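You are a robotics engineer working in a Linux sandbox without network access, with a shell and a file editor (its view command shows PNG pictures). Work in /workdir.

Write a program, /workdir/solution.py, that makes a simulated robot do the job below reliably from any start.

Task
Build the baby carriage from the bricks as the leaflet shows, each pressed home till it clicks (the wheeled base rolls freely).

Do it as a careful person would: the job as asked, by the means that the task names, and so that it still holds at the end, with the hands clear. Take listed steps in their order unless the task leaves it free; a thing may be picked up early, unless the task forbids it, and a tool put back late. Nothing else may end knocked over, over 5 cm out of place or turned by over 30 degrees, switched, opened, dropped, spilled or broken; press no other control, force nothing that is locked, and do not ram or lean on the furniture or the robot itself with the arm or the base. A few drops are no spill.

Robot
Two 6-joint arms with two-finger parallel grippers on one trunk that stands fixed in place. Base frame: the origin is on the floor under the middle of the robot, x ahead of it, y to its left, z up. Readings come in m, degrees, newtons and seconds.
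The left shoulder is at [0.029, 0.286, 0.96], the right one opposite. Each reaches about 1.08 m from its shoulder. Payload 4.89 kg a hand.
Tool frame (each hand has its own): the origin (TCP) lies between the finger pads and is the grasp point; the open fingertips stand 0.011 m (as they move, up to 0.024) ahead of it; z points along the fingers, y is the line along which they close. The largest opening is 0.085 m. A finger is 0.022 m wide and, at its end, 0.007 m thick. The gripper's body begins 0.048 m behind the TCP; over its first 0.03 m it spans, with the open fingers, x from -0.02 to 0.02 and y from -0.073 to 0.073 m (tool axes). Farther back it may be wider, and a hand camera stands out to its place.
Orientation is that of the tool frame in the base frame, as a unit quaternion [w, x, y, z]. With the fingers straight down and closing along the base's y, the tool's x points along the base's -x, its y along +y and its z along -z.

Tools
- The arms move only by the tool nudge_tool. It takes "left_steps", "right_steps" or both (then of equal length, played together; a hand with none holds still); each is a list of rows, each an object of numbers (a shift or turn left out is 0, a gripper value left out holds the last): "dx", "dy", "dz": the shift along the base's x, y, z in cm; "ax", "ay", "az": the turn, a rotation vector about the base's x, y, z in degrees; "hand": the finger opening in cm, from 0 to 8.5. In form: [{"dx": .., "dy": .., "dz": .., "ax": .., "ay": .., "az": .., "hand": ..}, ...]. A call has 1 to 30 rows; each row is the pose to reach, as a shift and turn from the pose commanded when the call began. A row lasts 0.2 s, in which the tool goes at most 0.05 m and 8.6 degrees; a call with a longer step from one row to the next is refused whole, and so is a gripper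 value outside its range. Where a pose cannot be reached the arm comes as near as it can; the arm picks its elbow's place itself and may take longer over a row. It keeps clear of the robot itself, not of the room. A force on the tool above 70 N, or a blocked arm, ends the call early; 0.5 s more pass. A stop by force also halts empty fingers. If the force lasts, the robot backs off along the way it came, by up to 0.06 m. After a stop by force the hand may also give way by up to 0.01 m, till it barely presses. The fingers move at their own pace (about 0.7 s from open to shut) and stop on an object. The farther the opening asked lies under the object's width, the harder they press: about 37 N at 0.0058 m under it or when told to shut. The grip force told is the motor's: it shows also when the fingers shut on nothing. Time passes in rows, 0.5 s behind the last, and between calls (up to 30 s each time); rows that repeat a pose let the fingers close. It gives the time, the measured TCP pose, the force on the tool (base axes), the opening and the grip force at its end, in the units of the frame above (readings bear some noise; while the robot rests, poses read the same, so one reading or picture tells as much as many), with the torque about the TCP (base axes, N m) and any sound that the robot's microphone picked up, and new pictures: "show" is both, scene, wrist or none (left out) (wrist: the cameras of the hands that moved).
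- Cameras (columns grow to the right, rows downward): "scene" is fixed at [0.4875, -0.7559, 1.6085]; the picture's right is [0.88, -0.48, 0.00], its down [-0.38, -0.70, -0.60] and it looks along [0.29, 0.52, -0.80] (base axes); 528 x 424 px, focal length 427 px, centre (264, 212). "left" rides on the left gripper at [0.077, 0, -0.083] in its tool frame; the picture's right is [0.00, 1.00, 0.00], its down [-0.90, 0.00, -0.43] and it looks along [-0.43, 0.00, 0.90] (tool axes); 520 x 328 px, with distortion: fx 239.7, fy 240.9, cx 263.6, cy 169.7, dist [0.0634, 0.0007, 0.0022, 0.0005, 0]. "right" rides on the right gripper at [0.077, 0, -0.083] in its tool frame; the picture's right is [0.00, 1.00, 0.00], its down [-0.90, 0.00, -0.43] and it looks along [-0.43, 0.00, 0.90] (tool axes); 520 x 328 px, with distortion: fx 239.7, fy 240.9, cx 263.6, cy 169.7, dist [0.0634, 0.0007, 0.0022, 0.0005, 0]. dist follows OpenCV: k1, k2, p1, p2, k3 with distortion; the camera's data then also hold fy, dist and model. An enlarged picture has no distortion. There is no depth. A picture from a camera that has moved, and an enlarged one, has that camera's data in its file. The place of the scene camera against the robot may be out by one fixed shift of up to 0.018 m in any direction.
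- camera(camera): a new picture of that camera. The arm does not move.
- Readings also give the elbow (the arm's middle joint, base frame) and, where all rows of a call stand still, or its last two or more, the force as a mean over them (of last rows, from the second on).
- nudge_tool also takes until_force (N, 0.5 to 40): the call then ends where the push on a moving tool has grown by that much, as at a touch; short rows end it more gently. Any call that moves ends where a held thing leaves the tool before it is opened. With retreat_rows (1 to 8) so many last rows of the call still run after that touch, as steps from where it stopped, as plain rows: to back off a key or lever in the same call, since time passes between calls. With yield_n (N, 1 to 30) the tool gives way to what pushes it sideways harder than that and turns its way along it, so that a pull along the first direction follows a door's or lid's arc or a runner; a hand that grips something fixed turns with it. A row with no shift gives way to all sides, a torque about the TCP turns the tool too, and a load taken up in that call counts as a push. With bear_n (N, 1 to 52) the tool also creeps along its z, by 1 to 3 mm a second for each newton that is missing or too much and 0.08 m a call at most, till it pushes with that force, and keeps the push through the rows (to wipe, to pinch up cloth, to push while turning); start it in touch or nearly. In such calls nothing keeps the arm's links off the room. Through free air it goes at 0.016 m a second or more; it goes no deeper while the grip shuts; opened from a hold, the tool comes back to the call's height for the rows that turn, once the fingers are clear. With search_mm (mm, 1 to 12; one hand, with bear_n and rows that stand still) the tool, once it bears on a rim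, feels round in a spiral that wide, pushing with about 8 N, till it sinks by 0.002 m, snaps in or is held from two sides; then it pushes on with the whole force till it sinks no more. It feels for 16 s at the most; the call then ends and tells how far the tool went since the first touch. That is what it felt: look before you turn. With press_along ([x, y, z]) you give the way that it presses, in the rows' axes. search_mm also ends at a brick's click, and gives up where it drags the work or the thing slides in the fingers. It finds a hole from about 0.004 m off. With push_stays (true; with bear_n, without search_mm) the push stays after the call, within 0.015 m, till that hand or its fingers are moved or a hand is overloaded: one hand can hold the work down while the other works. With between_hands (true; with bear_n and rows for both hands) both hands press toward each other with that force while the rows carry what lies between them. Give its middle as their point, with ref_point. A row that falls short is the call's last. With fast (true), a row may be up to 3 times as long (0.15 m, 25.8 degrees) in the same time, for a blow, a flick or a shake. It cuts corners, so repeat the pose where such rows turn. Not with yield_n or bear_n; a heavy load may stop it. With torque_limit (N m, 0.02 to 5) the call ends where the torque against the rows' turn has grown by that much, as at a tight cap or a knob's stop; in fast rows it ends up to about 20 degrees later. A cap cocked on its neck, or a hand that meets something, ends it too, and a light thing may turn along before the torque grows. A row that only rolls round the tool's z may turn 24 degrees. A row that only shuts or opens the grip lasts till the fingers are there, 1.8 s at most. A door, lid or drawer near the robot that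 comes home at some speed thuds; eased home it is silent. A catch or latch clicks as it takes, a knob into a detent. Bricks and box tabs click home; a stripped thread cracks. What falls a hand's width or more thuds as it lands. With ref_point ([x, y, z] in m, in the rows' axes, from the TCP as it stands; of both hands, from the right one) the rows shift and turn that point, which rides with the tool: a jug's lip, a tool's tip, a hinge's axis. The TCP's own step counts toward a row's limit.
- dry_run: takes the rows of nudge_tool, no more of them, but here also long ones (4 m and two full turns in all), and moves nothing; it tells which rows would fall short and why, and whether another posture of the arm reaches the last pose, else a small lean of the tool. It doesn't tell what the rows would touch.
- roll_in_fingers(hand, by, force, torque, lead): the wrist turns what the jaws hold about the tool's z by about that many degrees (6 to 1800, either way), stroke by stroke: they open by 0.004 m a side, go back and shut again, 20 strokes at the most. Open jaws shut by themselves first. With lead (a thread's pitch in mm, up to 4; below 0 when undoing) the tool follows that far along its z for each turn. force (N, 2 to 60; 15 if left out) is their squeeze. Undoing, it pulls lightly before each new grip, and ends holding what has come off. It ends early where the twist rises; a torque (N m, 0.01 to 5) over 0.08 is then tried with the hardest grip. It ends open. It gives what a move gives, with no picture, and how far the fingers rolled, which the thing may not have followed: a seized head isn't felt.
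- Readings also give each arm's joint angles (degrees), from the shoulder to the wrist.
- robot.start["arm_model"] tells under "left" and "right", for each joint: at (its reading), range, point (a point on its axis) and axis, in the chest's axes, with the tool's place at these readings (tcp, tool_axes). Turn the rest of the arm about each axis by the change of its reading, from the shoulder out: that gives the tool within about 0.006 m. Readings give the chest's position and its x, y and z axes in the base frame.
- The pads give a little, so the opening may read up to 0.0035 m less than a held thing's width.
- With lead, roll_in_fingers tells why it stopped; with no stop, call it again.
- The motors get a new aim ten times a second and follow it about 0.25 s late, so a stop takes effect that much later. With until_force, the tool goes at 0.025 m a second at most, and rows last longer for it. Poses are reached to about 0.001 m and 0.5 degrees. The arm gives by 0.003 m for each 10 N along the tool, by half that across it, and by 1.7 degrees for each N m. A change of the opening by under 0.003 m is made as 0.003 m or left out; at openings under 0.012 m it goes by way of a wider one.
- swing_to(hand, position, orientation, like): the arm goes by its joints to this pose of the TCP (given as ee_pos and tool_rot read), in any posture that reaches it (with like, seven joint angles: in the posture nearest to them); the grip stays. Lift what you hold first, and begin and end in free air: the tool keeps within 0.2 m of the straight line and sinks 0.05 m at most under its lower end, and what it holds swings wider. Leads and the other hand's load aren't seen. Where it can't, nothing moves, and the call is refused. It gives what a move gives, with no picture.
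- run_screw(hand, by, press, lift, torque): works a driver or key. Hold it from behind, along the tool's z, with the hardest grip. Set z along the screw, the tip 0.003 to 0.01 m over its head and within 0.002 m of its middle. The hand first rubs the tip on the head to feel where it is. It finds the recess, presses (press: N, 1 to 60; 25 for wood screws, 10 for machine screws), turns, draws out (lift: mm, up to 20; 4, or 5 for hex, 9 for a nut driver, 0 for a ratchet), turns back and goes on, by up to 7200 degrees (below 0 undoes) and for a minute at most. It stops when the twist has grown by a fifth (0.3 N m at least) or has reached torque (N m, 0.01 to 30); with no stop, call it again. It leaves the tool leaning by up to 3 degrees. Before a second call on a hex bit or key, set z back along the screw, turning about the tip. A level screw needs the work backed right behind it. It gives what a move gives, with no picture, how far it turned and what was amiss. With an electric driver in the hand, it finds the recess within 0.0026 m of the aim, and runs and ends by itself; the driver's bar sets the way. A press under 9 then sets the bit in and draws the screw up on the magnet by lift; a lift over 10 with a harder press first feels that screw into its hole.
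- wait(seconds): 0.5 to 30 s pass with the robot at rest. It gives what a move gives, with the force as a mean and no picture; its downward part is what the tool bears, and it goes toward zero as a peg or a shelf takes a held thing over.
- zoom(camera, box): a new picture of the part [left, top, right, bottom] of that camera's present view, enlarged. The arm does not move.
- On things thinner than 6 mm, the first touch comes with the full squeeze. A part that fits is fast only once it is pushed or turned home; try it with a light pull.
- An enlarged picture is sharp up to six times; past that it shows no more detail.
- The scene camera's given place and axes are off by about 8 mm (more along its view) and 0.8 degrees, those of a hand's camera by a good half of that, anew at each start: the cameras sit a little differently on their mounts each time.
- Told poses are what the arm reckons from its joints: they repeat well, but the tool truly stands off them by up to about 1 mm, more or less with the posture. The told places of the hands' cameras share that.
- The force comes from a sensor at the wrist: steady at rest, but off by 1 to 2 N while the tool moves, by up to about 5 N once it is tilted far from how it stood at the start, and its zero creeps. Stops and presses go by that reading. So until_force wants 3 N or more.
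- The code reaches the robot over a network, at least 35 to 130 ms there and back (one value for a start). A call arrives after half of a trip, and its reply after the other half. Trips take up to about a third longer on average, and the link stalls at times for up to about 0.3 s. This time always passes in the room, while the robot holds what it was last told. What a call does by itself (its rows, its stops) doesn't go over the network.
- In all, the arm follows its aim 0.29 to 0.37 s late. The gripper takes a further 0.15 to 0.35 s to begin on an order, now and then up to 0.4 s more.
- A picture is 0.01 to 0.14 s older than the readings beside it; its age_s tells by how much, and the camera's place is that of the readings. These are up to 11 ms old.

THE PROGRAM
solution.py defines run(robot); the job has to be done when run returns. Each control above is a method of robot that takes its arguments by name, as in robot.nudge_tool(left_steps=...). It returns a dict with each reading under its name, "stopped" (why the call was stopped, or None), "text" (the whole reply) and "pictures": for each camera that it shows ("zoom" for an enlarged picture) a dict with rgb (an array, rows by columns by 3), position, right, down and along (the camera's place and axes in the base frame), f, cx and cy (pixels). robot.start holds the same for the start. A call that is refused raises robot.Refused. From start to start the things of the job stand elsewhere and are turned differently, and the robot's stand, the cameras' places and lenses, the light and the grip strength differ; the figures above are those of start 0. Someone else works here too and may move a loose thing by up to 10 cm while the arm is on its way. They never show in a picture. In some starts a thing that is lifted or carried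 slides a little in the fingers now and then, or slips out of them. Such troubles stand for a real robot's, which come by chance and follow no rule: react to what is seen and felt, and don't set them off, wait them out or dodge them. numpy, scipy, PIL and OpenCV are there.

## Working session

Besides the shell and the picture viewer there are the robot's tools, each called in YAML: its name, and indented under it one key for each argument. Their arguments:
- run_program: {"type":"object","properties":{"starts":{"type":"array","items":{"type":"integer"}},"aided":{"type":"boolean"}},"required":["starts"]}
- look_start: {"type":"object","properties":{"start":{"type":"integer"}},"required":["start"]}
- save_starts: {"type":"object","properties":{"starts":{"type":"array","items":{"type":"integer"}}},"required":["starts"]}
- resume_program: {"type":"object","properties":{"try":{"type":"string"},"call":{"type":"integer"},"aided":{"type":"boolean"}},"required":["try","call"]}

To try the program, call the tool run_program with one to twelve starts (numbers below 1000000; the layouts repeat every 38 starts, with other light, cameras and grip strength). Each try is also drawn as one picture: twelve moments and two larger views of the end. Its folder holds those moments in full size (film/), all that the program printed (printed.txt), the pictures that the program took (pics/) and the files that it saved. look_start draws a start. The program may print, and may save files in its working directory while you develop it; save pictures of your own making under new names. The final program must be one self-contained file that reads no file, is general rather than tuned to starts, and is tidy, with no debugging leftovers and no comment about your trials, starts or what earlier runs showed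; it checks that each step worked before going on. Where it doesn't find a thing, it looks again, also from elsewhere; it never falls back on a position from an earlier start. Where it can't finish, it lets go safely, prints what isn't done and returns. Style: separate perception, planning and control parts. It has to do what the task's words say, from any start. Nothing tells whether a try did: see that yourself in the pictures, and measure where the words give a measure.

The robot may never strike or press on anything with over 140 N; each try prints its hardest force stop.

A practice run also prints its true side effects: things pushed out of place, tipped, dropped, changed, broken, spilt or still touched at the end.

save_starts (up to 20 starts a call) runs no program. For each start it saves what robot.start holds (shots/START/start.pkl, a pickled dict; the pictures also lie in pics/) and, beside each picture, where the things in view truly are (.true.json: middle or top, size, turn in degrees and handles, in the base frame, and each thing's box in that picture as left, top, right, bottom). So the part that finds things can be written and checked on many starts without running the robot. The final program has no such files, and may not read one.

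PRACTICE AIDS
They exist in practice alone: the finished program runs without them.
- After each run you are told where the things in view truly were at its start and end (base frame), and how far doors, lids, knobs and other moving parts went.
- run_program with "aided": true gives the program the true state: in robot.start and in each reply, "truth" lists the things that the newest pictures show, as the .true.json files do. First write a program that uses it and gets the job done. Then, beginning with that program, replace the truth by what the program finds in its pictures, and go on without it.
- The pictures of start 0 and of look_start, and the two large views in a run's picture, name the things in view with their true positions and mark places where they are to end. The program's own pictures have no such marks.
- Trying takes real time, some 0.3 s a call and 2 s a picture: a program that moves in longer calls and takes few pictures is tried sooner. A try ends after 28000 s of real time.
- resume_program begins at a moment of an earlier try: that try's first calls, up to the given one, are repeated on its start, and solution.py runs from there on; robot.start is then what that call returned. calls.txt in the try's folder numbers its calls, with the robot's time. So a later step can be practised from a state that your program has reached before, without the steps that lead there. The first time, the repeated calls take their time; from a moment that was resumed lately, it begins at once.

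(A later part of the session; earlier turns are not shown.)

```bash
cd /workdir && cat src/h_job.py
```

```text
# =============================================================================
# Control: the job
# =============================================================================

PARKED = (0.62, 0.5, 1.0)
SURVEY_ROWS = ((0.67, 0), (0.81, 0), (0.88, 15))
SURVEY_BOXES = ((0, 0, 325, 205), (195, 0, 520, 205))
WORK_BOX = (80, 52, 440, 279)
TOUCH_FORCE = 4.0
HARD_PRESS = 40.0
SURVEY_SHIFTS = (0.0, -0.1, 0.1)
ATTEMPTS = 8
LOOSE_KINDS = tuple(dict.fromkeys(slot.kind for slot in LEAFLET_STEPS))


class Builder:
    def __init__(self, robot):
        self.arms = {side: Arm(robot, side) for side in SIDES}
        self.scene = Scene()
        self.origin = None  # where that part came from
        self.focus = None  # the place on the table that the work last dealt with
        self.working = None
        self.held = None  # the part in the working hand, posed in the tool frame

    # --- moving about ---------------------------------------------------------

    def use(self, side):
        """The arm of this side, once the other is out of its way."""
        if self.working and self.working.side != side:
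            self.park()
        self.working = self.arms[side]
        return self.working

    def park(self):
        self.travel(tool_pose(np.multiply(PARKED, (1, SIDES[self.working.side], 1))))
        self.working = None

    def travel(self, goal, opening=None):
        arm = self.working
        load = self.held.boxes if self.held else []
        waypoints = route(arm.side, arm.aim, goal, max(arm.opening, opening or 0), load, self.scene)
        if waypoints is None:
            raise Trouble("no clear way for the arm")
        if not arm.follow(waypoints, opening):
            self.focus = (arm.pose[:3, 3] + 0.06 * (waypoints[0] - arm.pose)[:3, 3]
                          / max(flat_distance(waypoints[0], arm.pose), 0.06))
            self.check_grip()
            raise Trouble(arm.stopped)

    # --- getting to know the scene --------------------------------------------

    def survey(self, shift=0.0):
        """Pictures of the whole table, by side."""
        views = {}
        for side in SIDES:
            arm, views[side] = self.use(side), []
            for x, tilt in SURVEY_ROWS:
                self.travel(tool_pose((x - abs(shift) / 3, SIDES[side] * (0.33 + shift), 1.05), 0, tilt), FULL_OPENING)
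                views[side] += [arm.zoom(box) for box in SURVEY_BOXES]
        return views

    def calibrate(self, side, views):
        """Finds how the hand's camera sits from one brick seen from many sides; returns the sightings."""
        arm, scene = self.use(side), self.scene
        marks = best_readings([part for view in views[:4] for part in sight_parts(
            view, (BLUE, YELLOW, GREEN_4, RED), scene.table, scene.screens(), height_known=False)])
        marks.sort(key=lambda part: -min(spare_reach(side, tool_pose(part.centre)), 0.12) - part.evidence / 4000)
        for mark in marks[:3]:
            sightings = []
            for pose in calibration_poses(side, mark):
                self.travel(pose)
                view = arm.look(mark.boxes[0].grown(25 * MM).corners())
                part = same_part(mark, sight_parts(view, [mark.kind], mark.pose[2, 3], height_known=False), 25 * MM)
                if part:
                    sightings.append((view, part.pose))
            while len(sightings) >= 5:
                mount, pose, misfits = solve_mount(mark.kind, sightings)
                if misfits.max() < 2 * MM:
                    arm.mount, scene.table = mount, pose[2, 3]
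                    return mark.kind, sightings
                del sightings[misfits.argmax()]
        raise Trouble("the camera could not be checked")

    def feel_table(self, side):
        arm = self.use(side)
        spot = touch_spot(side, self.scene)
        self.travel(backed_off(spot, fingertip(0) + 40 * MM), 20 * MM)
        arm.follow([backed_off(spot, fingertip(0) + 10 * MM)], until_force=TOUCH_FORCE)
        touched = arm.sink(20 * MM, TOUCH_FORCE)
        height = arm.pose[2, 3] - fingertip(arm.opening)
        arm.rise(40 * MM)
        return height if touched and abs(height - self.scene.table) < 8 * MM else None

    def map_scene(self, views):
        scene = self.scene
        for side in SIDES:
            for view in views[side]:
                view.mount = self.arms[side].mount
        views = [view for side in SIDES for view in views[side]]
        if not scene.built:
            scene.base = None
            bases = best_readings([part for view in views
                                   for part in sight_parts(view, [BASE], scene.table, scene.screens())])
            if not bases:
                raise Trouble("the base is not to be seen")
            scene.base = bases[0].pose
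        wanted = [slot.kind for slot in scene.still_to_build()]
        readings = best_readings([part for view in views for part in sight_loose(view, scene)])
        scene.loose = [part for kind in set(wanted)
                       for part in [part for part in readings if part.kind is kind][:wanted.count(kind)]]
        if scene.ground is None:
            corners = np.vstack([part.corners for part in scene.loose] + [transform(scene.base, WHEELS)])
            scene.ground = ConvexHull(corners[:, :2]).equations

    def get_ready(self):
        scene = self.scene
        views = self.survey()
        far_views = [view for side in SIDES for view in views[side][-2:]]
        scene.leaflet = find_leaflet(far_views, scene.table)
        sightings = {side: self.calibrate(side, views[side]) for side in reversed(SIDES)}
        self.map_scene(views)
        heights = []
        for side in SIDES:
            height = self.feel_table(side)
            if height is not None:
                self.arms[side].mount = solve_mount(*sightings[side], height)[0]
                heights.append(height)
        scene.table = float(np.mean(heights)) if heights else scene.table
        scene.base[2, 3] = scene.table
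        for part in scene.loose:
            part.pose[2, 3] = scene.table
        scene.leaflet = find_leaflet(far_views, scene.table)

    def look_around(self, point):
        """Looks down on a point of the table from well above and notes what stands about it."""
        arm, scene = self.working, self.scene
        point = np.r_[point[:2], scene.table]
        self.travel(overview_pose(arm.side, point), None if self.held else FULL_OPENING)
        view = arm.look(point + np.array(level_shifts(0.13, 0.13)))
        held = [box.grown(5 * MM).moved(arm.pose) for box in (self.held.boxes if self.held else [])]
        if scene.built and view.inside(view.project(scene.base[:3, 3]), 30):
            base = search_carriage(view, scene.built, scene.base, [box.planes() for box in held])
            if base is not None:
                scene.base = level_pose(*base[:2, 3], scene.table, yaw_of(base))
        update_loose(view, scene, [box.corners() for box in held])

    def take_stock(self):
        """Looks over the table from one place after another till everything is accounted for."""
        for shift in SURVEY_SHIFTS:
            if not self.scene.missing():
                return
            print("looking for:", ", ".join(kind.name for kind in self.scene.missing()))
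            self.map_scene(self.survey(shift))

    # --- handling parts -------------------------------------------------------

    def look_closely(self, grip):
        """Looks at the part from above the grip and returns the grip, corrected."""
        arm, scene, part = self.use(grip.side), self.scene, grip.part
        pose = inspection_pose(grip, scene)
        if pose is None:
            raise Trouble(f"no clear sight of the {part.kind.name}")
        self.focus = part.centre
        self.travel(pose, FULL_OPENING)
        view = arm.look(part.boxes[0].grown(np.array([35, 45, 0]) * MM).corners())
        if part.kind is BASE:
            seen = same_part(part, best_readings(sight_parts(view, [BASE], scene.table))[:1], 12 * MM)
            scene.base = seen and seen.pose
        update_loose(view, scene)
        if part.kind is not BASE:
            seen = same_part(part, scene.loose, 12 * MM)
        if seen is None or seen is part:
            raise Trouble(f"the {part.kind.name} is not where it was")
        grip = fitted_grip(grip.side, seen, grip.hold, grip.width, scene.obstacles(without=seen), room=0.5 * MM)
        if grip is None:
            raise Trouble(f"no room to take the {part.kind.name}")
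        return grip

    def take(self, grip):
        arm, kind = self.working, grip.part.kind
        arm.set_fingers(grip.opening)
        self.travel(grip.above(35 * MM))
        arrived = arm.follow([grip.tool], until_force=TOUCH_FORCE + 2)
        if arrived:
            arm.set_fingers(0)
        self.scene.forget(grip.part)
        if not arrived or abs(arm.opening - grip.width) > 1.5 * MM:
            arm.set_fingers(grip.opening)
            arm.follow([grip.above(40 * MM)])
            raise Trouble(f"the fingers did not close on the {kind.name}")
        self.held = Part(kind, inverse(arm.pose) @ grip.part.pose)
        self.held.pose[1, 3] -= self.held.centre[1]
        self.origin = grip.part.pose
        arm.rise(40 * MM)
        self.check_grip()

    def check_grip(self):
        """Notices when the held part has slipped out."""
        if self.held and self.working.opening < 3 * MM:
            kind, self.held = self.held.kind, None
            raise Trouble(f"the {kind.name} slipped out of the fingers")

    def check_held(self, view):
        pose = find_held(view, self.held.kind, view.tool @ self.held.pose, self.scene.carriage_solids())
        if pose is None:
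            raise Trouble(f"the {self.held.kind.name} is not in the fingers as it should be")
        self.held.pose = inverse(view.tool) @ pose

    def let_go(self):
        arm = self.working
        arm.set_fingers(min(arm.opening + 10 * MM, FULL_OPENING))
        self.held = None
        arm.rise(35 * MM)

    def put_down(self, goal):
        """Sets the held part down on the table; tells whether the place was free."""
        arm, kind = self.working, self.held.kind
        self.travel(shifted(goal @ inverse(self.held.pose), (0, 0, 35 * MM)))
        with contextlib.suppress(Trouble):
            self.check_held(arm.zoom(WORK_BOX))
        self.focus = goal[:3, 3]
        arm.follow([shifted(goal @ inverse(self.held.pose), (0, 0, 4 * MM))], until_force=TOUCH_FORCE + 2)
        self.check_grip()
        if arm.stopped:
            arm.rise(30 * MM)
            return False
        arm.sink(12 * MM, TOUCH_FORCE)
        self.let_go()
        self.scene.note(Part(kind, goal))
        return True

    def free_hand(self):
        """Sets down whatever the working hand still holds, if possible where it came from."""
        arm, scene = self.working, self.scene
        if not self.held:
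            return
        part = Part(self.held.kind, arm.pose @ self.held.pose)
        grip = Grip(arm.side, part, inverse(self.held.pose), arm.opening, arm.opening)
        for goal in itertools.islice(resting_places(grip, self.origin, scene), 4):
            if self.put_down(goal):
                return
        raise Trouble(f"no place to set down the {part.kind.name}")

    def move(self, part, goals):
        plan = plan_move(part, goals, self.scene)
        if plan is None:
            raise Trouble(f"no way to move the {part.kind.name}")
        print(f"moving the {part.kind.name}")
        self.take(self.look_closely(plan[0]))
        if not self.put_down(plan[1]):
            self.free_hand()
            self.focus = plan[1][:3, 3]
            raise Trouble(f"something lies where the {part.kind.name} was to go")

    def prepare_site(self):
        scene = self.scene
        site = next(good_sites(scene))
        if site is scene.base:
            return
        while in_the_way(site, scene):
            part = in_the_way(site, scene)[0]
            self.move(part, free_spots(part, scene, site))
        self.use(max(SIDES, key=lambda side: spare_reach(side, tool_pose(site[:3, 3]))))
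        self.look_around(site[:3, 3])
        if in_the_way(site, scene):
            raise Trouble("something new lies on the building site")
        self.move(Part(BASE, scene.base), [site, site @ level_pose(0, 0, 0, 180)])
        if abs(wrap(yaw_of(scene.base) - yaw_of(site))) > 90:
            scene.base = scene.base @ level_pose(0, 0, 0, 180)

    # --- building -------------------------------------------------------------

    def fetch(self, slot):
        scene = self.scene
        for _ in range(4):
            parts = [part for part in scene.loose if part.kind is slot.kind]
            if not parts:
                raise Trouble(f"the {slot.kind.name} is not to be seen")
            sides = [side for side in SIDES if can_place(side, scene.base, slot, PLACING_MARGIN)]
            grips = [grip for part in parts for side in sides
                     for grip in placing_grips(side, part, slot, scene.obstacles(without=part))]
            if grips:
                return self.take(self.look_closely(min(grips, key=grip_cost)))
            self.move(parts[0], free_spots(parts[0], scene, scene.base))
        raise Trouble(f"no way to take the {slot.kind.name}")

    def sight_work(self, slot, slack):
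        """From one picture, the held part's pose and the pose that it has in its slot."""
        arm, scene = self.working, self.scene
        view = arm.zoom(WORK_BOX)
        self.check_held(view)
        held = view.tool @ self.held.pose
        base = find_carriage(view, scene.built, scene.base, slack, slot.kind.wireframe.moved(held).solids,
                             may_have_rolled=slack >= PITCH / 2)
        if base is None:
            raise Trouble("the carriage is not where it was")
        scene.base = level_pose(*base[:2, 3], scene.table, yaw_of(base))
        return held, nearest_turn(slot.kind, base @ slot.pose, held)

    def check_hold(self, slot):
        if not holds_well(slot, self.held, self.working.opening):
            raise Trouble(f"the {slot.kind.name} has slid in the fingers")

    def approach(self, slot):
        """Brings the held part to just over its slot, looking at the bare slot on the way."""
        arm, scene = self.working, self.scene
        aside = 2 * MM * sum(np.sign(slot.column - other.column) for other in scene.built if slot.abuts(other))
        self.travel(approach_pose(arm.side, scene.base, slot))
        self.focus = scene.base[:3, 3]
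        held, seat = self.sight_work(slot, PITCH / 2)
        self.check_hold(slot)
        tool = shifted(seat, (0, 0, STUD_HEIGHT + 3 * MM) + aside * scene.base[:3, 0]) @ inverse(self.held.pose)
        if not (arm.follow([shifted(tool, (0, 0, arm.aim[2, 3] - tool[2, 3]))])
                and arm.follow([tool], until_force=TOUCH_FORCE + 1)):
            raise Trouble(f"the {slot.kind.name} met something on its way down")

    def line_up(self, slot):
        """Sets the held part right over its studs, by sight."""
        arm = self.working
        for _ in range(5):
            held, seat = self.sight_work(slot, 4 * MM)
            self.check_hold(slot)
            goal = shifted(seat, (0, 0, STUD_HEIGHT + 1.2 * MM))
            if lined_up(slot.kind, held, goal):
                return
            tool = goal @ inverse(self.held.pose)
            for _ in range(5):
                if not arm.follow([tool], stride=8 * MM):
                    raise Trouble(arm.stopped)
                if lined_up(slot.kind, arm.pose @ self.held.pose, goal):
                    return
                tool = shifted(tool, (goal - arm.pose @ self.held.pose)[:3, 3] / 2)

    def press(self, force):
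        """Presses down with this force and eases off again; tells whether something clicked."""
        arm = self.working
        clicks = arm.clicks
        if not arm.sink(6 * MM + force / ARM_STIFFNESS, force, stride=2 * MM):
            arm.rise(arm.pose[2, 3] - arm.aim[2, 3])
        return arm.clicks > clicks

    def offset_from_seat(self, slot):
        """The held part's pose in the frame of its slot, by sight, or None."""
        try:
            held, seat = self.sight_work(slot, 4 * MM)
        except Trouble:
            return None
        return inverse(seat) @ held

    def press_home(self, slot):
        """Presses the held part into its slot and lets go of it; tells whether it clicked."""
        arm = self.working
        for attempt in range(4):
            self.approach(slot)
            self.line_up(slot)
            clicked = self.press(pressing_force(slot) + 1.5 * attempt)
            if not clicked:
                offset = self.offset_from_seat(slot)
                if offset is not None and (offset[2, 3] < STUD_HEIGHT - 1 * MM or np.hypot(*offset[:2, 3]) < 0.4 * MM):
                    clicked = self.press(HARD_PRESS)
            if not clicked:
                arm.rise(4 * MM)
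                self.check_grip()
                offset = self.offset_from_seat(slot)
                if offset is not None and offset[2, 3] > STUD_HEIGHT + 1 * MM:
                    continue
                arm.sink(8 * MM, TOUCH_FORCE + 4)
            self.let_go()
            return clicked
        raise Trouble(f"the {slot.kind.name} does not go onto its studs")

    def thumb_home(self, slot):
        """Presses on a part that sticks part way in its slot, with the shut fingertips."""
        arm = self.working
        tool = thumb_pose(arm.side, self.scene.base, slot)
        arm.follow([shifted(tool, (0, 0, 25 * MM))])
        arm.set_fingers(0)
        arm.follow([shifted(tool, (0, 0, 5 * MM))], until_force=TOUCH_FORCE)
        clicked = self.press(HARD_PRESS)
        arm.rise(35 * MM)
        return clicked

    def shows_in_place(self, slot):
        """Whether the hand's camera shows the part of this slot on the carriage."""
        arm, scene = self.working, self.scene
        built = scene.built + [slot]
        view = arm.zoom(WORK_BOX)
        base = find_carriage(view, built, scene.base, 5 * MM)
        return base is not None and slot_agreement(view, built, slot, base) > LEAST_AGREEMENT

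    def make_room(self, slot):
        """Moves away the parts that the carriage is about to grow over."""
        scene = self.scene
        for _ in range(len(overshadowed(scene, slot))):
            for part in overshadowed(scene, slot):
                spots = free_spots(part, scene, scene.base)
                if plan_move(part, spots, scene):
                    self.move(part, spots)
                    break

    def add(self, slot):
        self.make_room(slot)
        self.fetch(slot)
        clicked = self.press_home(slot) or self.thumb_home(slot)
        if not (self.shows_in_place(slot) or clicked):
            raise Trouble(f"the {slot.kind.name} is not in its slot")
        self.scene.built.append(slot)

    def recover(self, thorough):
        if self.working:
            if self.working.opening < 3 * MM:
                self.held = None
            if not (self.held and self.held.kind is BASE):
                self.look_around(self.focus)
            self.free_hand()
        if thorough:
            self.map_scene(self.survey())
        self.take_stock()

    def persist(self, step, *arguments):
        """Does a step; after any trouble it looks again and starts the step anew."""
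        for attempt in range(ATTEMPTS):
            try:
                if attempt:
                    self.recover(thorough=attempt % 3 == 0)
                return step(*arguments)
            except Trouble as trouble:
                print("trouble:", trouble)
        raise Trouble("too many tries")

    def build(self):
        self.get_ready()
        self.take_stock()
        self.persist(self.prepare_site)
        for slot in LEAFLET_STEPS:
            self.persist(self.add, slot)
        self.park()
```

```bash
cd /workdir && cat src/c_fit.py src/d_stray.py
```

```text
# =============================================================================
# Perception: fitting wireframes to pictures
# =============================================================================

LEVEL = np.array([1.0, 1.0, 0.0, 0.0, 0.0, 1e3])
UPRIGHT = np.array([1.0, 1.0, 1.0, 0.0, 0.0, 1e3])
FREE = np.array([1.0, 1.0, 1.0, 2.0, 2.0, 1e3])
GRIPPED = np.array([2 * MM, 1 * MM, 2 * MM, 0.5, 1.0, 2.0])


class View:
    """An enlarged picture from a hand camera.  `mount` corrects the camera's told pose."""

    def __init__(self, picture, tool, opening, mount):
        self.rgb = np.ascontiguousarray(picture["rgb"])
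        self.focal = float(picture["f"])
        self.centre = np.array([picture["cx"], picture["cy"]], float) - 0.5
        self.size = np.array(self.rgb.shape[1::-1])
        self.told = np.eye(4)
        axes = np.c_[picture["right"], picture["down"], picture["along"]]
        self.told[:3, :3] = Rotation.from_matrix(axes).as_matrix()
        self.told[:3, 3] = picture["position"]
        self.tool, self.opening, self.mount = tool, opening, mount
        self.smooth = cv2.GaussianBlur(self.rgb.astype(np.float32), (0, 0), 0.8)
        self.fields = {}

    @property
    def camera(self):
        return self.told @ self.mount

    @property
    def eye(self):
        return self.camera[:3, 3]

    def project(self, points):
        local = transform(inverse(self.camera), points)
        return self.centre + self.focal * local[..., :2] / np.maximum(local[..., 2:], 1e-3)

    def rays(self, pixels):
        flat = (np.asarray(pixels, float) - self.centre) / self.focal
        return np.concatenate([flat, np.ones_like(flat[..., :1])], -1) @ self.camera[:3, :3].T

    def on_level(self, pixels, height):
        """Where the lines of sight through these pixels meet a level plane."""
        rays = self.rays(pixels)
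        return self.eye + rays * (height - self.eye[2]) / np.minimum(rays[..., 2:], -1e-3)

    def inside(self, pixels, border=0):
        return ((pixels >= border) & (pixels <= self.size - 1 - border)).all(-1)

    def scale_at(self, point):
        """Pixels per metre at that point."""
        return self.focal / max(transform(inverse(self.camera), point)[2], 0.02)

    def hand_solids(self):
        return tuple(box.grown(1 * MM).moved(self.tool).planes() for box in hand_boxes(self.opening)[:8])

    def normals(self, frame):
        """The picture's unit normals of the edges of a wireframe in the base frame."""
        step = self.project(frame.points + 0.1 * MM * frame.tangents) - self.project(frame.points)
        return step[:, ::-1] * (1, -1) / np.maximum(np.linalg.norm(step, axis=1, keepdims=True), 1e-9)

    def directions(self, blur):
        blur = round(max(blur, 0.5) * 2) / 2
        if blur not in self.fields:
            self.fields[blur] = direction_field(self.smooth, blur)
        return self.fields[blur]


def direction_field(rgb, blur):
    """Per pixel, the direction across the edges about it as (cos, sin) of its double angle.

    The length is near 1 at a clean edge and near 0 on bare or muddled ground.
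    """
    dx, dy = cv2.Scharr(rgb, -1, 1, 0, scale=1 / 32), cv2.Scharr(rgb, -1, 0, 1, scale=1 / 32)
    xx, yy, xy = (cv2.GaussianBlur(term.sum(2), (0, 0), blur) for term in (dx * dx, dy * dy, dx * dy))
    energy = xx + yy
    floor = 3 * np.median(np.r_[energy[energy > 0], 0]) + 1.0
    return np.dstack([xx - yy, 2 * xy]) / (energy + floor)[..., None]


def visible_part(view, frame, pose, screens=()):
    """The wireframe's points that the view shows at this pose, with other solids in the way."""
    world = transform(pose, frame.points)
    seen = view.inside(view.project(world), 3)
    eye = transform(inverse(pose), view.eye)
    seen[seen] = ~hidden(frame.points[seen], eye, frame.solids)
    seen[seen] = ~hidden(world[seen], view.eye, tuple(screens) + view.hand_solids())
    return frame.only(seen)


def edge_support(view, frame, poses, blur):
    """For each pose and point of a wireframe, from -1 to 1, whether the picture has such an edge there."""
    poses = np.asarray(poses).reshape(-1, 4, 4)
    field = view.directions(blur)
    local = inverse(view.camera) @ poses
    rotation = local[:, :3, :3].swapaxes(1, 2).astype(np.float32)
    points = frame.points.astype(np.float32) @ rotation + local[:, None, :3, 3].astype(np.float32)
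    tangents = frame.tangents.astype(np.float32) @ rotation
    flat = points[..., :2] / np.maximum(points[..., 2:], 1e-3)
    along = tangents[..., :2] - flat * tangents[..., 2:]
    pixels = np.rint(view.centre + view.focal * flat).astype(np.int32)
    found = field[np.clip(pixels[..., 1], 0, view.size[1] - 1), np.clip(pixels[..., 0], 0, view.size[0] - 1)]
    x, y = along[..., 0], along[..., 1]
    support = ((y * y - x * x) * found[..., 0] - 2 * x * y * found[..., 1]) / (x * x + y * y + 1e-9)
    return support * view.inside(pixels)


def best_pose(view, frame, poses, slack, most_points=400):
    """Of many poses, the one whose edges the picture shows best, each edge within about `slack`."""
    frame = frame.only(slice(None, None, 1 + len(frame.points) // most_points))
    blur = slack * view.scale_at(poses[0][:3, 3]) / 2
    scores = np.hstack([edge_support(view, frame, poses[first:first + 1000], blur).sum(1)
                        for first in range(0, len(poses), 1000)])
    return poses[int(np.argmax(scores))]


def poses_about(pose, shifts, turns, pivot=(0, 0, 0)):
    """The pose, turned about its point `pivot` by each of the turns and moved by each of the shifts."""
    about = transform(pose, pivot)
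    turned = np.array([make_pose(about, turn) @ shifted(pose, -about) for turn in turns])
    poses = np.repeat(turned[None], len(shifts), 0)
    poses[:, :, :3, 3] += np.asarray(shifts)[:, None]
    return poses.reshape(-1, 4, 4)


def edge_offsets(view, frame, reach):
    """From each point of a wireframe in the base frame, the way to the edge near it: normals, pixels, weights."""
    pixels, normals = view.project(frame.points), view.normals(frame)
    steps = span(reach + 1.5, 0.5)
    samples = pixels[:, None] + steps[:, None] * normals[:, None]
    profile = 0
    for side in (-1.0, 0.0, 1.0):
        at = (samples + side * normals[:, None, ::-1] * (1, -1)).astype(np.float32)
        profile += cv2.remap(view.smooth, at, None, cv2.INTER_CUBIC, borderMode=cv2.BORDER_REPLICATE) / 3
    slope = np.linalg.norm(profile[:, 2:] - profile[:, :-2], axis=2)
    before, peak, after = slope[:, :-2], slope[:, 1:-1], slope[:, 2:]
    merit = np.where((peak >= before) & (peak > after), peak * np.exp(-0.5 * (steps[2:-2] / reach) ** 2), 0)
    rows, best = np.arange(len(pixels)), merit.argmax(1)
    before, peak, after = before[rows, best], peak[rows, best], after[rows, best]
    offsets = steps[2:-2][best] + 0.25 * (after - before) / np.maximum(2 * peak - before - after, 1e-6)
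    weights = np.where(merit[rows, best] > 0, peak ** 2 / (peak ** 2 + 6.0 ** 2), 0)
    return normals, offsets, weights


def motion_rows(view, points, normals, about):
    """How the points move along their normals, in pixels, per shift (m) and turn (rad) about a point."""
    camera = view.camera
    local = transform(inverse(camera), points)
    depth = local[:, 2:]
    pull = view.focal / depth * np.c_[normals, -(normals * local[:, :2] / depth).sum(1)] @ camera[:3, :3].T
    return np.c_[pull, np.cross(points - about, pull)]


def robust_weights(offsets, weights, reach):
    return weights / (1 + (offsets / max(reach / 3, 0.5)) ** 2)


def refine(view, frame, pose, freedom, reaches=(1.2, 0.8, 0.6, 0.5, 0.4, 0.4), axes=np.eye(3)):
    """Pulls a wireframe onto the picture's edges.

    `freedom` tells how far it may be off along and about the axes (m, degrees); `reaches` tell how
    far from each point its edge is sought, in mm, round after round.
    """
    if len(frame.points) < 12:
        return pose
    spread = np.r_[freedom[:3], np.radians(freedom[3:])]
    both = np.kron(np.eye(2), axes)
    stiffness = both @ np.diag(1 / np.maximum(spread, 1e-6) ** 2) @ both.T
    gone = np.zeros(6)
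    for reach in reaches:
        placed = frame.moved(pose)
        about = placed.points.mean(0) if freedom[2] > 0 else pose[:3, 3]
        reach = max(reach * MM * view.scale_at(about), 1.5)
        normals, offsets, weights = edge_offsets(view, placed, reach)
        rows = motion_rows(view, placed.points, normals, about)
        step = np.zeros(6)
        for _ in range(3):
            trust = robust_weights(offsets - rows @ step, weights, reach) * 0.2
            step = np.linalg.solve(rows.T @ (rows * trust[:, None]) + stiffness,
                                   rows.T @ (offsets * trust) - stiffness @ gone)
        gone += step
        pose = make_pose(about + step[:3], np.degrees(step[3:])) @ shifted(pose, -about)
    return pose


def agreement(view, frame, pose):
    """How well, from 0 to 1, the picture shows the visible part of a wireframe at this pose."""
    if len(frame.points) < 12:
        return 0.0
    return float(edge_support(view, frame, pose, 0.2 * MM * view.scale_at(pose[:3, 3])).mean())


def solve_mount(kind, sightings, table=None):
    """The camera's offset on its mount, from (view, fitted pose) pairs of one part that lies still.

    Returns the offset, the part's pose and the misfit of each pair.  `table` is the table's height, if felt.
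    """
    marks = kind.studs[[0, 1, -2, -1]]
    seen = [transform(inverse(view.camera) @ pose, marks) for view, pose in sightings]
    first = sightings[0][1]

    def misfits(values):
        mount, pose = make_pose(values[:3], values[3:6]), level_pose(*values[6:])
        return np.array([transform(view.told @ mount, points) - transform(pose, marks)
                         for (view, _), points in zip(sightings, seen)])

    def cost(values):
        return np.r_[misfits(values).ravel() / (0.5 * MM), values[:3] / (5 * MM), values[3:6] / 0.5,
                     0 if table is None else (values[8] - table) / (0.1 * MM)]

    values = least_squares(cost, np.r_[np.zeros(6), first[:3, 3], yaw_of(first)], x_scale="jac").x
    return make_pose(values[:3], values[3:6]), level_pose(*values[6:]), np.abs(misfits(values)).max((1, 2))


# =============================================================================
# Perception: a part that has fallen and may lie any way up
# =============================================================================

LOOKALIKES = {"sky": ("blue",), "blue": ("sky",), "orange": ("yellow", "red"), "yellow": ("orange",),
              "red": ("orange", "pink"), "pink": ("red",), "black": ("grey",)}
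SIGHT_LINES = Rotation.random(200, random_state=0).apply((0, 0, 1))
QUARTER_TURNS = Rotation.create_group("O")
LEAST_STRAY_SCORE = 0.1


def stray_colour(view, kind, scene):
    """Per pixel: 1 at this kind's colour, -1 at other colours, 0 where a known thing may account for it."""
    colours = (kind.colour, *LOOKALIKES.get(kind.colour, ()))
    known = [corners for part in scene.loose + scene.members() if part.kind.colour in colours
             for corners in ([box.corners() for box in part.boxes] if part.kind is BASE else [part.corners])]
    free = cv2.erode(open_ground(view, known + scene.leaflet_screens()).astype(np.uint8), np.ones((5, 5), np.uint8))
    return np.where(colour_maps(view)[kind.colour] > 0.3, free, -1.0 * open_ground(view)).astype(np.float32)


def stray_spots(views, kind, scene):
    """The points at which the views show a patch of this kind's colour that is not accounted for, likeliest first."""
    spots = []
    for view in views:
        mask = (stray_colour(view, kind, scene) > 0).astype(np.uint8)
        patches = cv2.morphologyEx(mask, cv2.MORPH_OPEN, np.ones((5, 5), np.uint8))
        _, _, statistics, middles = cv2.connectedComponentsWithStats(patches)
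        for area, middle in zip(statistics[1:, cv2.CC_STAT_AREA], middles[1:]):
            ray = np.array([view.on_level(middle, scene.table + height) for height in np.arange(0.01, 0.18, 0.005)])
            point = ray[np.argmin(hidden(ray, view.eye, scene.carriage_solids()))]
            share = area / view.scale_at(point) ** 2 / (kind.length * kind.width)
            if 0.12 < share < 2.5 and WORK_AREA[0] < point[0] < WORK_AREA[1] and abs(point[1]) < WORK_AREA[2]:
                spots.append((abs(np.log(share)), point))
    chosen = []
    for _, point in sorted(spots, key=lambda spot: spot[0]):
        if all(np.linalg.norm(point - other) > 35 * MM for other in chosen):
            chosen.append(point)
    return chosen


def depth_map(view, solids):
    """Per pixel, how far the line of sight goes till it meets one of the convex solids."""
    pixels = np.dstack(np.meshgrid(*(np.arange(0, size, 2) for size in view.size)))
    rays = view.rays(pixels)
    rays /= np.linalg.norm(rays, axis=-1, keepdims=True)
    depth = np.full(rays.shape[:2], 9.0)
    for planes in solids:
        along = rays @ planes[:, :3].T + 1e-12
        crossing = (planes[:, 3] - planes[:, :3] @ view.eye) / along
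        enter, leave = np.where(along < 0, crossing, 0).max(-1), np.where(along > 0, crossing, 9).min(-1)
        depth = np.where(enter < leave, np.minimum(depth, enter), depth)
    return depth.repeat(2, 0).repeat(2, 1)


class StrayFit:
    """Finds the pose of one part from the colours and edges of several views of it."""

    def __init__(self, views, kind, scene):
        self.views, self.kind, self.table = views, kind, scene.table
        solids = tuple(planes for part in scene.members() for planes in part.kind.body.moved(part.pose).solids)
        self.depths = [depth_map(view, solids + view.hand_solids()) for view in views]
        self.colours = [stray_colour(view, kind, scene) for view in views]
        body, studs = kind.wireframe.only(~kind.wireframe.on_stud), kind.wireframe.only(kind.wireframe.on_stud)
        self.frame = Wireframe.joined([edges.only(slice(None, None, 1 + len(edges.points) // most))
                                       for edges, most in ((body, 130), (studs, 70))])
        self.facing = np.array([~hidden(self.frame.points, kind.middle + 0.25 * line, kind.wireframe.solids)
                                for line in SIGHT_LINES])
        self.random = np.random.default_rng(0)

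    def sample(self, points, maps):
        """For each view, its map's values at the points, and which of them are in plain sight."""
        for view, depth, values in zip(self.views, self.depths, maps):
            pixels = view.project(points)
            x, y = np.moveaxis(np.clip(pixels, 0, view.size - 1).astype(int), -1, 0)
            unhidden = np.linalg.norm(points - view.eye, axis=-1) < depth[y, x] + 1 * MM
            yield view, values[y, x], view.inside(pixels) & unhidden

    def centre(self, near):
        """The middle of the space about this point that all views show in the part's colour."""
        steps = span(56 * MM, 4 * MM)
        grid = near + np.array(list(itertools.product(steps, repeat=3)))
        grid = grid[grid[:, 2] > self.table + 3 * MM]
        maps = [cv2.GaussianBlur(colour, (0, 0), 4 * MM * view.scale_at(near))
                for view, colour in zip(self.views, self.colours)]
        votes = sum(values * seen for _, values, seen in self.sample(grid, maps))
        close = np.linalg.norm(grid - grid[votes.argmax()], axis=1) < self.kind.length
        return grid[close & (votes >= votes.max() - 0.2 * abs(votes.max()))].mean(0)

    def poses(self, turns, centres):
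        poses = np.tile(np.eye(4), (len(turns), 1, 1))
        poses[:, :3, :3], poses[:, :3, 3] = turns.as_matrix(), centres - turns.apply(self.kind.middle)
        return poses

    def scores(self, turns, centres, slack):
        poses = self.poses(turns, centres)
        points = self.frame.points @ poses[:, :3, :3].swapaxes(1, 2) + poses[:, None, :3, 3]
        scale = self.views[0].scale_at(centres[0])
        maps = [cv2.dilate(colour, np.ones((2 * int(slack * scale) + 3,) * 2, np.uint8)) for colour in self.colours]
        total = 0
        for view, colour, seen in self.sample(points, maps):
            seen &= self.facing[(turns.inv().apply(view.eye - centres) @ SIGHT_LINES.T).argmax(1)]
            support = edge_support(view, self.frame, poses, slack * scale / 2)
            total += (np.where(colour < 0, -0.7, support - 0.35 + 0.15 * colour) * seen).sum(1)
        sunk = np.maximum(self.table - points[..., 2].min(1), 0)
        return total / (len(self.views) * len(self.frame.points)) - 10 * sunk

    def climb(self, turns, centres, slacks, keep, tries=40):
        """Improves the best of these poses by smaller and smaller random steps."""
        for slack, count in zip(slacks, keep):
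            best = np.argsort(-self.scores(turns, centres, slack))[:count]
            size = np.tile(np.r_[0, self.random.uniform(0.2, 1, tries - 1)], len(best))[:, None] * slack
            steps = self.random.normal(size=(len(size), 6)) * size
            turns = Rotation.from_rotvec(steps[:, :3] / (0.6 * self.kind.width)) * turns[best.repeat(tries)]
            centres = centres[best.repeat(tries)] + steps[:, 3:]
            chosen = self.scores(turns, centres, slack).reshape(-1, tries).argmax(1) + tries * np.arange(len(best))
            turns, centres = turns[chosen], centres[chosen]
        return turns, centres

    def find(self, near):
        """The part near this point, with its score as evidence."""
        resting = Rotation.concatenate([Rotation.from_euler("z", yaw, degrees=True) * QUARTER_TURNS
                                        for yaw in range(0, 90, 6)] * 6)
        turns = Rotation.concatenate([resting, Rotation.random(3000, random_state=1)])
        centres = self.centre(near) + self.random.normal(size=(len(turns), 3)) * (2 * MM, 2 * MM, 5 * MM)
        turns, centres = self.climb(turns, centres, np.array([4, 3, 3, 2, 2, 1.5]) * MM, (60, 40, 30, 20, 10, 2))
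        flipped = Rotation.concatenate([turns[index] * QUARTER_TURNS for index in range(len(turns))])
        turns, centres = self.climb(flipped, centres.repeat(len(QUARTER_TURNS), 0),
                                    np.array([3, 2.5, 2, 1.5, 1.5, 1, 1, 0.7, 0.7]) * MM, (24, 20, 16, 12, 8, 6, 4, 3, 2))
        scores = self.scores(turns, centres, 0.7 * MM)
        return Part(self.kind, self.poses(turns, centres)[scores.argmax()], scores.max())
```

```bash
cd /workdir && cat src/d_find.py
```

```text
# =============================================================================
# Perception: finding parts and the leaflet
# =============================================================================

# The stretch of (redness, blueness) that each colour covers, with the table's colour at zero.
HUES = {
    "table": ((-0.008, 0.000), (0.015, -0.040)),
    "neutral": ((-0.020, 0.026), (-0.040, 0.070)),
    "green": ((-0.060, -0.080), (-0.150, -0.220)),
    "yellow": ((0.070, -0.120), (0.150, -0.270)),
    "orange": ((0.180, -0.140), (0.350, -0.240)),
    "red": ((0.150, -0.060), (0.600, -0.200)),
    "pink": ((0.060, 0.045), (0.200, 0.005)),
    "sky": ((-0.090, 0.080), (-0.150, 0.180)),
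    "blue": ((-0.070, 0.170), (-0.140, 0.330)),
}
CHART_STEP = 2 * MM
LEAST_AGREEMENT = 0.5


@dataclass(eq=False)
class Part:
    kind: Kind
    pose: np.ndarray
    evidence: float = 0.0

    @property
    def centre(self):
        return transform(self.pose, self.kind.middle)

    @property
    def corners(self):
        return transform(self.pose, self.kind.corners)

    @property
    def boxes(self):
        return [box.moved(self.pose) for box in self.kind.boxes]


def table_colour(rgb):
    """The bright, warm colour that fills most of the picture."""
    pixels = rgb[::3, ::3].reshape(-1, 3) + 1.0
    green, blue = pixels[:, 1] / pixels[:, 0], pixels[:, 2] / pixels[:, 0]
    warm = (green > 0.62) & (green < 1.1) & (blue > 0.58 * green) & (blue < 0.97 * green)
    if warm.sum() < 50:
        return np.median(pixels, 0)
    warm &= pixels[:, 1] >= np.percentile(pixels[warm, 1], 35)
    return np.median(pixels[warm & (np.abs(blue - np.percentile(blue[warm], 35, method="nearest")) < 0.06)], 0)


def colour_maps(view):
    """For each colour of a part, how well each pixel has it, from 0 to 1."""
    relative = view.smooth / table_colour(view.smooth).astype(np.float32) + 0.08
    total = relative.sum(2)
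    light = np.log(total / 3)
    redness = (relative[..., 0] - relative[..., 1]) / total
    blueness = relative[..., 2] / total - 1 / 3 - 0.05 * np.clip(light, -0.3, 0.5)
    distances = []
    for (x0, y0), (x1, y1) in HUES.values():
        x, y, dx, dy = redness - x0, 2 * (blueness - y0), x1 - x0, 2 * (y1 - y0)
        share = np.clip((x * dx + y * dy) / (dx * dx + dy * dy), 0, 1)
        distances.append(np.hypot(x - share * dx, y - share * dy))
    slack = np.maximum(0.3 * (np.hypot(redness, 2 * blueness) - 0.12), 1e-4)
    maps = dict(zip(HUES, np.clip(1 - (distances - np.min(distances, 0)) / slack, 0, 1)))
    dark = maps["table"] * (light < -1.1)
    maps["sky"], maps["blue"] = (np.maximum(maps["sky"], maps["blue"] * (light > -0.55)),
                                 np.maximum(maps["blue"], maps["sky"] * (light < -0.55)))
    maps["white"] = maps["neutral"] * (light > -0.45)
    maps["grey"] = np.maximum(maps["neutral"], dark)
    maps["black"] = np.maximum(maps["neutral"] * (light < -0.5), dark)
    return maps


def outline_mask(view, corners):
    """The pixels within the outline of a convex thing."""
    inside = np.zeros(view.size[::-1], np.uint8)
    pixels = np.clip(view.project(corners), -10000, 10000)
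    return cv2.fillConvexPoly(inside, cv2.convexHull(pixels.astype(np.int32)), 1) > 0


def open_ground(view, screens=()):
    """The pixels that show neither the hand nor one of these convex things, each given by its corners."""
    hand = [box.moved(view.tool).corners() for box in hand_boxes(view.opening)[:8]]
    return ~np.any([outline_mask(view, corners) for corners in hand + list(screens)], 0)


def chart(view, values, low, high, level, step):
    """A per-pixel map redrawn on a level rectangle, rows along y; zero where the view shows nothing."""
    x, y = np.meshgrid(np.arange(low[0], high[0], step), np.arange(low[1], high[1], step))
    pixels = view.project(np.dstack([x, y, np.full_like(x, level)])).astype(np.float32)
    return cv2.remap(values.astype(np.float32), np.clip(pixels, -9, 9999), None, cv2.INTER_LINEAR)


def outline_stencil(view, corners, centre, radius):
    """Weights that reward the outline of these corners, as seen on a chart at `centre`, and bare ground round it."""
    flat = (view.on_level(view.project(corners), centre[2]) - centre)[:, :2] / CHART_STEP + radius
    inside = np.zeros((2 * radius + 1,) * 2, np.uint8)
    cv2.fillConvexPoly(inside, cv2.convexHull((flat * 16).astype(np.int32)), 1, shift=4)
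    rim = cv2.dilate(inside, np.ones((5, 5), np.uint8)) - inside
    return ((inside - 0.5 * rim) / max(inside.sum(), 1)).astype(np.float32)


def outline_matches(view, mask, free, kind, rest, table):
    """Rough poses at which patches of the mask have the outline of a part that rests in this way."""
    corners = transform(rest, kind.corners)
    level = table + (corners[:, 2].min() + corners[:, 2].max()) / 2
    radius = int((np.linalg.norm(corners[:, :2], axis=1).max() + 25 * MM) / CHART_STEP)
    area = np.ptp(corners[:, 0]) * np.ptp(corners[:, 1])
    patches = cv2.morphologyEx((mask & free).astype(np.uint8), cv2.MORPH_OPEN, np.ones((3, 3), np.uint8))
    values = np.where(mask, 1.0, -1.0) * free
    for outline in cv2.findContours(patches, cv2.RETR_EXTERNAL, cv2.CHAIN_APPROX_SIMPLE)[0]:
        ground = view.on_level(outline[:, 0], level)
        low, high = ground.min(0), ground.max(0)
        share = cv2.contourArea(ground[:, :2].astype(np.float32)) / area
        if share < 0.3 or (high - low).max() > 0.45 or low[0] > WORK_AREA[1] or high[0] < WORK_AREA[0]:
            continue
        centre = (low + high) / 2
        drawn = chart(view, values, low - radius * CHART_STEP, high + (radius + 1) * CHART_STEP, level, CHART_STEP)
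        yaws = np.arange(0, 180, 6)
        scores = np.array([cv2.matchTemplate(drawn, outline_stencil(
            view, transform(level_pose(*centre[:2], table, yaw), corners), centre, radius), cv2.TM_CCORR)
            for yaw in yaws])
        for pose in peak_poses(scores, yaws, low, table, kind, min(4, 1 + int(share / 1.5)), 0.25):
            yield pose @ rest


def peak_poses(scores, yaws, low, table, kind, most, least_score):
    """The level poses at the highest peaks of a stack of charts, one chart for each yaw."""
    near = int(0.8 * kind.width / CHART_STEP)
    for _ in range(most):
        turn, row, column = np.unravel_index(scores.argmax(), scores.shape)
        if scores[turn, row, column] < least_score:
            return
        yield level_pose(low[0] + column * CHART_STEP, low[1] + row * CHART_STEP, table, yaws[turn])
        scores[:, max(row - near, 0):row + near + 1, max(column - near, 0):column + near + 1] = -1


def stud_chart(view, free, low, high, level):
    """A level chart that is near 1 where the top of a stud shows, below 0 on other ground and 0 out of sight."""
    step = CHART_STEP / 2
    field = direction_field(chart(view, view.smooth, low, high, level, step), 0.5)
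    x, y = np.meshgrid(span(6 * MM, step), span(6 * MM, step))
    ring = np.abs(np.hypot(x, y) - (STUD_RADIUS + HOLE_RADIUS) / 2) < 1.5 * MM
    angle = 2 * np.arctan2(y, x)
    rounds = sum(cv2.filter2D(field[..., axis], -1, wave(angle) * ring / ring.sum())
                 for axis, wave in enumerate((np.cos, np.sin)))
    spread = cv2.dilate(rounds, np.ones((5, 5), np.uint8))
    return (np.clip((spread - 0.25) / 0.3, -0.5, 1) * chart(view, free, low, high, level, step))[::2, ::2]


def stud_matches(view, free, kind, table):
    """Rough poses at which the view shows the studs of an upright part, whatever its colour."""
    level = table + kind.height + STUD_HEIGHT
    ground = view.on_level(np.array(list(itertools.product((0, 1), repeat=2))) * view.size, level)
    low = np.maximum(ground.min(0)[:2], (WORK_AREA[0], -WORK_AREA[2]))
    high = np.minimum(ground.max(0)[:2], WORK_AREA[1:])
    if (high - low).min() < kind.width:
        return
    drawn = stud_chart(view, free, low, high, level).astype(np.float32)
    own = {tuple(stud) for stud in np.rint(kind.studs[:, :2] / MM)}
    round_about = {(x + dx * PITCH / MM, y + dy * PITCH / MM) for x, y in own
                   for dx, dy in ((1, 0), (-1, 0), (0, 1), (0, -1))} - own
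    places = np.array([(x, y, 0) for x, y in [*own, *round_about]]) * MM
    weights = np.r_[np.ones(len(own)), np.full(len(round_about), -0.3)] / len(own)
    radius = int(np.linalg.norm(places, axis=1).max() / CHART_STEP) + 1
    yaws, scores = np.arange(0, 180, 3), []
    for yaw in yaws:
        cells = np.rint(transform(level_pose(0, 0, 0, yaw), places) / CHART_STEP).astype(int) + radius
        stencil = np.zeros((2 * radius + 1,) * 2, np.float32)
        stencil[cells[:, 1], cells[:, 0]] = weights
        scores.append(cv2.filter2D(drawn, -1, stencil, borderType=cv2.BORDER_CONSTANT))
    for pose in peak_poses(np.array(scores), yaws, low, table, kind, 1 if kind is BASE else 4, 0.4):
        yield from (pose @ level_pose(columns * PITCH, 0, 0) for columns in (0, -1, 1))


def upper_edges(frame, pose):
    """The edges of a wireframe at this pose that show from above, however it is turned."""
    heights = transform(pose, frame.points)[:, 2]
    overhead = transform(inverse(pose), pose[:3, 3] + (0, 0, 1.0))
    level = np.abs(frame.tangents @ pose[2, :3]) < 0.9
    return frame.only((heights > heights.min() + 1 * MM) & level & ~hidden(frame.points, overhead, frame.solids))


def level_shifts(limit, step):
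    return [(x, y, 0) for x in span(limit, step) for y in span(limit, step)]


def yaw_turns(yaws):
    return [(0, 0, yaw) for yaw in yaws]


def lock_part(view, kind, rough, height_known=True):
    """The part near a rough pose, with the evidence for it, or None."""
    if kind.length > 1.7 * kind.width:
        yaws = span(9, 1.5)
    else:
        yaws = np.arange(0, kind.symmetry if lean_of(rough) < 1 else 360, 5)
    poses = poses_about(rough, level_shifts(6 * MM, 1.5 * MM), yaw_turns(yaws), kind.middle)
    pose = best_pose(view, upper_edges(kind.wireframe, rough), poses, 1.5 * MM, 200)
    frame = visible_part(view, kind.wireframe, pose)
    if len(frame.points) < 30:
        return None
    sight = (pose[:3, 3] - view.eye) / (pose[2, 3] - view.eye[2])
    shifts = [depth * sight + shift for depth in span(0 if height_known else 12 * MM, 4 * MM)
              for shift in level_shifts(1.5 * MM, 0.75 * MM)]
    pose = best_pose(view, frame, poses_about(pose, shifts, yaw_turns((-1, 0, 1)), kind.middle), 1 * MM, 300)
    pose = refine(view, frame, pose, LEVEL if height_known else UPRIGHT)
    score = agreement(view, frame, pose)
    if score < LEAST_AGREEMENT or view.inside(view.project(transform(pose, kind.wireframe.points))).mean() < 0.6:
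        return None
    return Part(kind, pose, (score - 0.4) * len(frame.points))


def mean_over(view, values, part):
    """The mean of a per-pixel map within the part's outline."""
    inside = outline_mask(view, part.corners)
    return values[inside].sum() / max(inside.sum(), 1)


def sight_parts(view, kinds, table, screens=(), height_known=True):
    """Every reading of the view as a part of one of these kinds; readings may overlap."""
    colours, free = colour_maps(view), open_ground(view, screens)
    parts = []
    for kind in kinds:
        mask, roughs = colours[kind.colour] > 0, []
        if kind.colour in ("grey", "white", "black"):
            roughs += stud_matches(view, free, kind, table)
        if kind is not BASE:
            roughs += outline_matches(view, mask, free, kind, np.eye(4), table)
        for rough in roughs:
            part = mean_over(view, mask, Part(kind, rough)) > 0.3 and lock_part(view, kind, rough, height_known)
            if part:
                part.evidence *= 0.5 + mean_over(view, colours[kind.colour], part) / 2
                parts.append(part)
    return parts


def overlap(first, second):
    return clearance(first.boxes[:1], second.boxes[:1]) < -6 * MM


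def best_readings(parts):
    """Of readings that overlap, those with the most evidence."""
    chosen = []
    for part in sorted(parts, key=lambda part: -part.evidence):
        if not any(overlap(part, other) for other in chosen):
            chosen.append(part)
    return chosen


def find_leaflet(views, table):
    """The pose of the leaflet's foot, from its outline and its printed frame, or None."""
    def best(poses, frame, slack):
        scores = sum(np.hstack([edge_support(view, frame, poses[first:first + 5000], slack * view.scale_at(poses[0, :3, 3]))
                                .sum(1) for first in range(0, len(poses), 5000)]) for view in views)
        return poses[scores.argmax()], scores.max() / len(frame.points)

    outline = leaflet_wireframe()
    foot = outline.only(np.abs(outline.tangents[:, 1]) > 0.9).only(slice(None, None, 3))
    shifts = [(x, y, 0) for x in span(0.16, 4 * MM) for y in span(0.36, 0.09)]
    pose, _ = best(poses_about(level_pose(1.02, 0, table), shifts, yaw_turns(span(36, 1.5))), foot, 2 * MM)
    shifts = [x * pose[:3, 0] + y * pose[:3, 1] for x in span(21 * MM, 3 * MM) for y in span(0.18, 3 * MM)]
    pose, _ = best(poses_about(pose, shifts, yaw_turns(span(2, 1))), outline, 2 * MM)
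    pose, score = best(poses_about(pose, level_shifts(12 * MM, 1.5 * MM), yaw_turns(span(1, 0.5))), outline, 1 * MM)
    return pose if score > 0.25 else None


def find_held(view, kind, expected, screens=()):
    """The pose of the part between the fingers, which may have slid from where it is expected, or None."""
    axes = view.tool[:3, :3]

    def settle(pose):
        for _ in range(2):
            frame = visible_part(view, kind.wireframe, pose, screens)
            pose = refine(view, frame, pose, GRIPPED, axes=axes)
        return pose, agreement(view, frame, pose)

    shifts = [axes @ (x, 0, z) for x in span(10 * MM, 1 * MM) for z in span(8 * MM, 1 * MM)]
    pivot = transform(inverse(expected) @ view.tool, (0, 0, 12 * MM))
    poses = poses_about(expected, shifts, np.outer(span(18, 3), axes[:, 1]), pivot)
    slid, slid_score = settle(best_pose(view, visible_part(view, kind.wireframe, expected, screens), poses, 1 * MM, 250))
    firm, firm_score = settle(expected)
    if max(slid_score, firm_score) < LEAST_AGREEMENT:
        return None
    return slid if slid_score > firm_score + 0.06 else firm


def wheel_contrast(view, base, screens):
    """How much darker the picture is at the wheels of a base at this pose than just before and behind them."""
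    def brightness(offsets):
        points = transform(base, [(x + offset * MM, 0.93 * y, WHEEL_RADIUS) for x, y, _ in WHEELS for offset in offsets])
        pixels = view.project(points)
        x, y = pixels[view.inside(pixels) & ~hidden(points, view.eye, screens)].astype(int).T
        return view.smooth[y, x].mean() if len(x) >= len(offsets) else np.nan

    beside, at_wheels = brightness((-26, -23, -20, 20, 23, 26)), brightness((-10, -6, -2, 2, 6, 10))
    return float(np.nan_to_num((beside - at_wheels) / (beside + at_wheels + 1), nan=0.35))


def find_carriage(view, built, expected, slack, screens=(), may_have_rolled=False):
    """The pose of the base with these slots filled, near where it is expected, or None.

    Its studs look alike from column to column, so its ends and wheels tell how far it has rolled.
    """
    whole = carriage_wireframe(tuple(built))

    def lock(rough, slack):
        frame = visible_part(view, whole, rough, screens)
        if len(frame.points) < 100:
            return rough
        poses = poses_about(rough, level_shifts(slack, 1 * MM), yaw_turns(span(slack / MM * 0.7, 1)))
        return refine(view, frame, best_pose(view, frame, poses, 1 * MM), LEVEL)

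    def evidence(base):
        frame = visible_part(view, whole, base, screens)
        return ((agreement(view, frame, base) - 0.45) * len(frame.points)
                + 200 * wheel_contrast(view, base, tuple(screens) + view.hand_solids()))

    pose = lock(expected, slack)
    if may_have_rolled:
        rolled = max((pose @ level_pose(columns * PITCH, 0, 0) for columns in (-3, -2, -1, 1, 2, 3)), key=evidence)
        if evidence(rolled) > evidence(pose) + 25:
            pose = lock(rolled, 3 * MM)
    frame = visible_part(view, whole, pose, screens)
    pose = refine(view, frame, pose, FREE)
    return pose if len(frame.points) > 100 and agreement(view, frame, pose) > LEAST_AGREEMENT else None


def slot_agreement(view, built, slot, base):
    """How well the view shows the part of this slot, one of those built, in its place."""
    screens = carriage_wireframe(tuple(other for other in built if other is not slot)).moved(base).solids
    frame = visible_part(view, slot.kind.wireframe, base @ slot.pose, screens)
    return agreement(view, frame, base @ slot.pose)


def search_carriage(view, built, last, screens=()):
    """The pose of a carriage that is up to 13 cm from where it last stood, found by its colours, or None."""
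    colours = colour_maps(view)
    poses = poses_about(last, level_shifts(0.13, 6 * MM), yaw_turns(span(90, 5)))
    members = [(BASE, np.eye(4))] + [(slot.kind, slot.pose) for slot in built]
    solids = carriage_wireframe(tuple(built)).solids[:len(members)]
    scores = np.zeros(len(poses))
    for kind, pose in members:
        tops, likeness = transform(pose, kind.studs), cv2.blur(colours[kind.colour].astype(np.float32), (5, 5))
        for top in tops[~hidden(tops + (0, 0, 1 * MM), np.array([0, 0, 10.0]), solids)]:
            pixels = view.project(poses[:, :3, :3] @ top + poses[:, :3, 3])
            x, y = np.clip(pixels, 0, view.size - 1).astype(int).T
            scores += likeness[y, x] * view.inside(pixels) * (1 if kind is BASE else 3)
    for _ in range(6):
        rough = poses[scores.argmax()]
        pose = find_carriage(view, built, rough, PITCH / 2, screens, may_have_rolled=True)
        if pose is not None:
            return pose
        scores[np.linalg.norm(poses - rough, axis=1)[:, [0, 3]] @ (0.1, 1) < 0.02] = 0
    return None


def nearest_turn(kind, pose, like):
    """Of the poses in which the part looks the same as in this one, the one turned most like another."""
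    turns = [pose @ level_pose(0, 0, 0, turn) for turn in range(0, 360, kind.symmetry)]
    return max(turns, key=lambda turned: np.trace(turned[:3, :3].T @ like[:3, :3]))


def same_part(part, readings, distance):
    """The nearest reading of the part's kind within this distance, turned like the part, or None."""
    found = min((other for other in readings if other.kind is part.kind), default=None,
                key=lambda other: flat_distance(other.pose, part.pose))
    if found is None or flat_distance(found.pose, part.pose) > distance:
        return None
    found.pose = nearest_turn(part.kind, found.pose, part.pose)
    return found


def sight_loose(view, scene, screens=()):
    """The readings of a view as parts that are still wanted and lie clear of the carriage."""
    kinds = dict.fromkeys(slot.kind for slot in scene.still_to_build())
    return [part for part in sight_parts(view, kinds, scene.table, scene.screens() + list(screens))
            if clearance(part.boxes, scene.carriage() + scene.leaflet_boxes()) > -5 * MM]


def update_loose(view, scene, screens=()):
    """Brings the scene's loose parts up to date as far as the view shows them."""
    free = open_ground(view, scene.screens() + list(screens))

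    def in_sight(part):
        return view.inside(view.project(part.corners), 2).all() and mean_over(view, free, part) > 0.7

    unseen = [part for part in scene.loose if not in_sight(part)]
    readings = sight_loose(view, scene, screens)
    for part in scene.loose:
        if part not in unseen and not same_part(part, readings, 5 * MM):
            readings += filter(None, [lock_part(view, part.kind, part.pose)])
    seen = [part for part in best_readings(readings)
            if in_sight(part) or view.inside(view.project(part.corners)).all()
            and not any(overlap(part, other) for other in unseen)]
    scene.loose = seen + [part for part in unseen if not any(overlap(part, other) for other in seen)]
```

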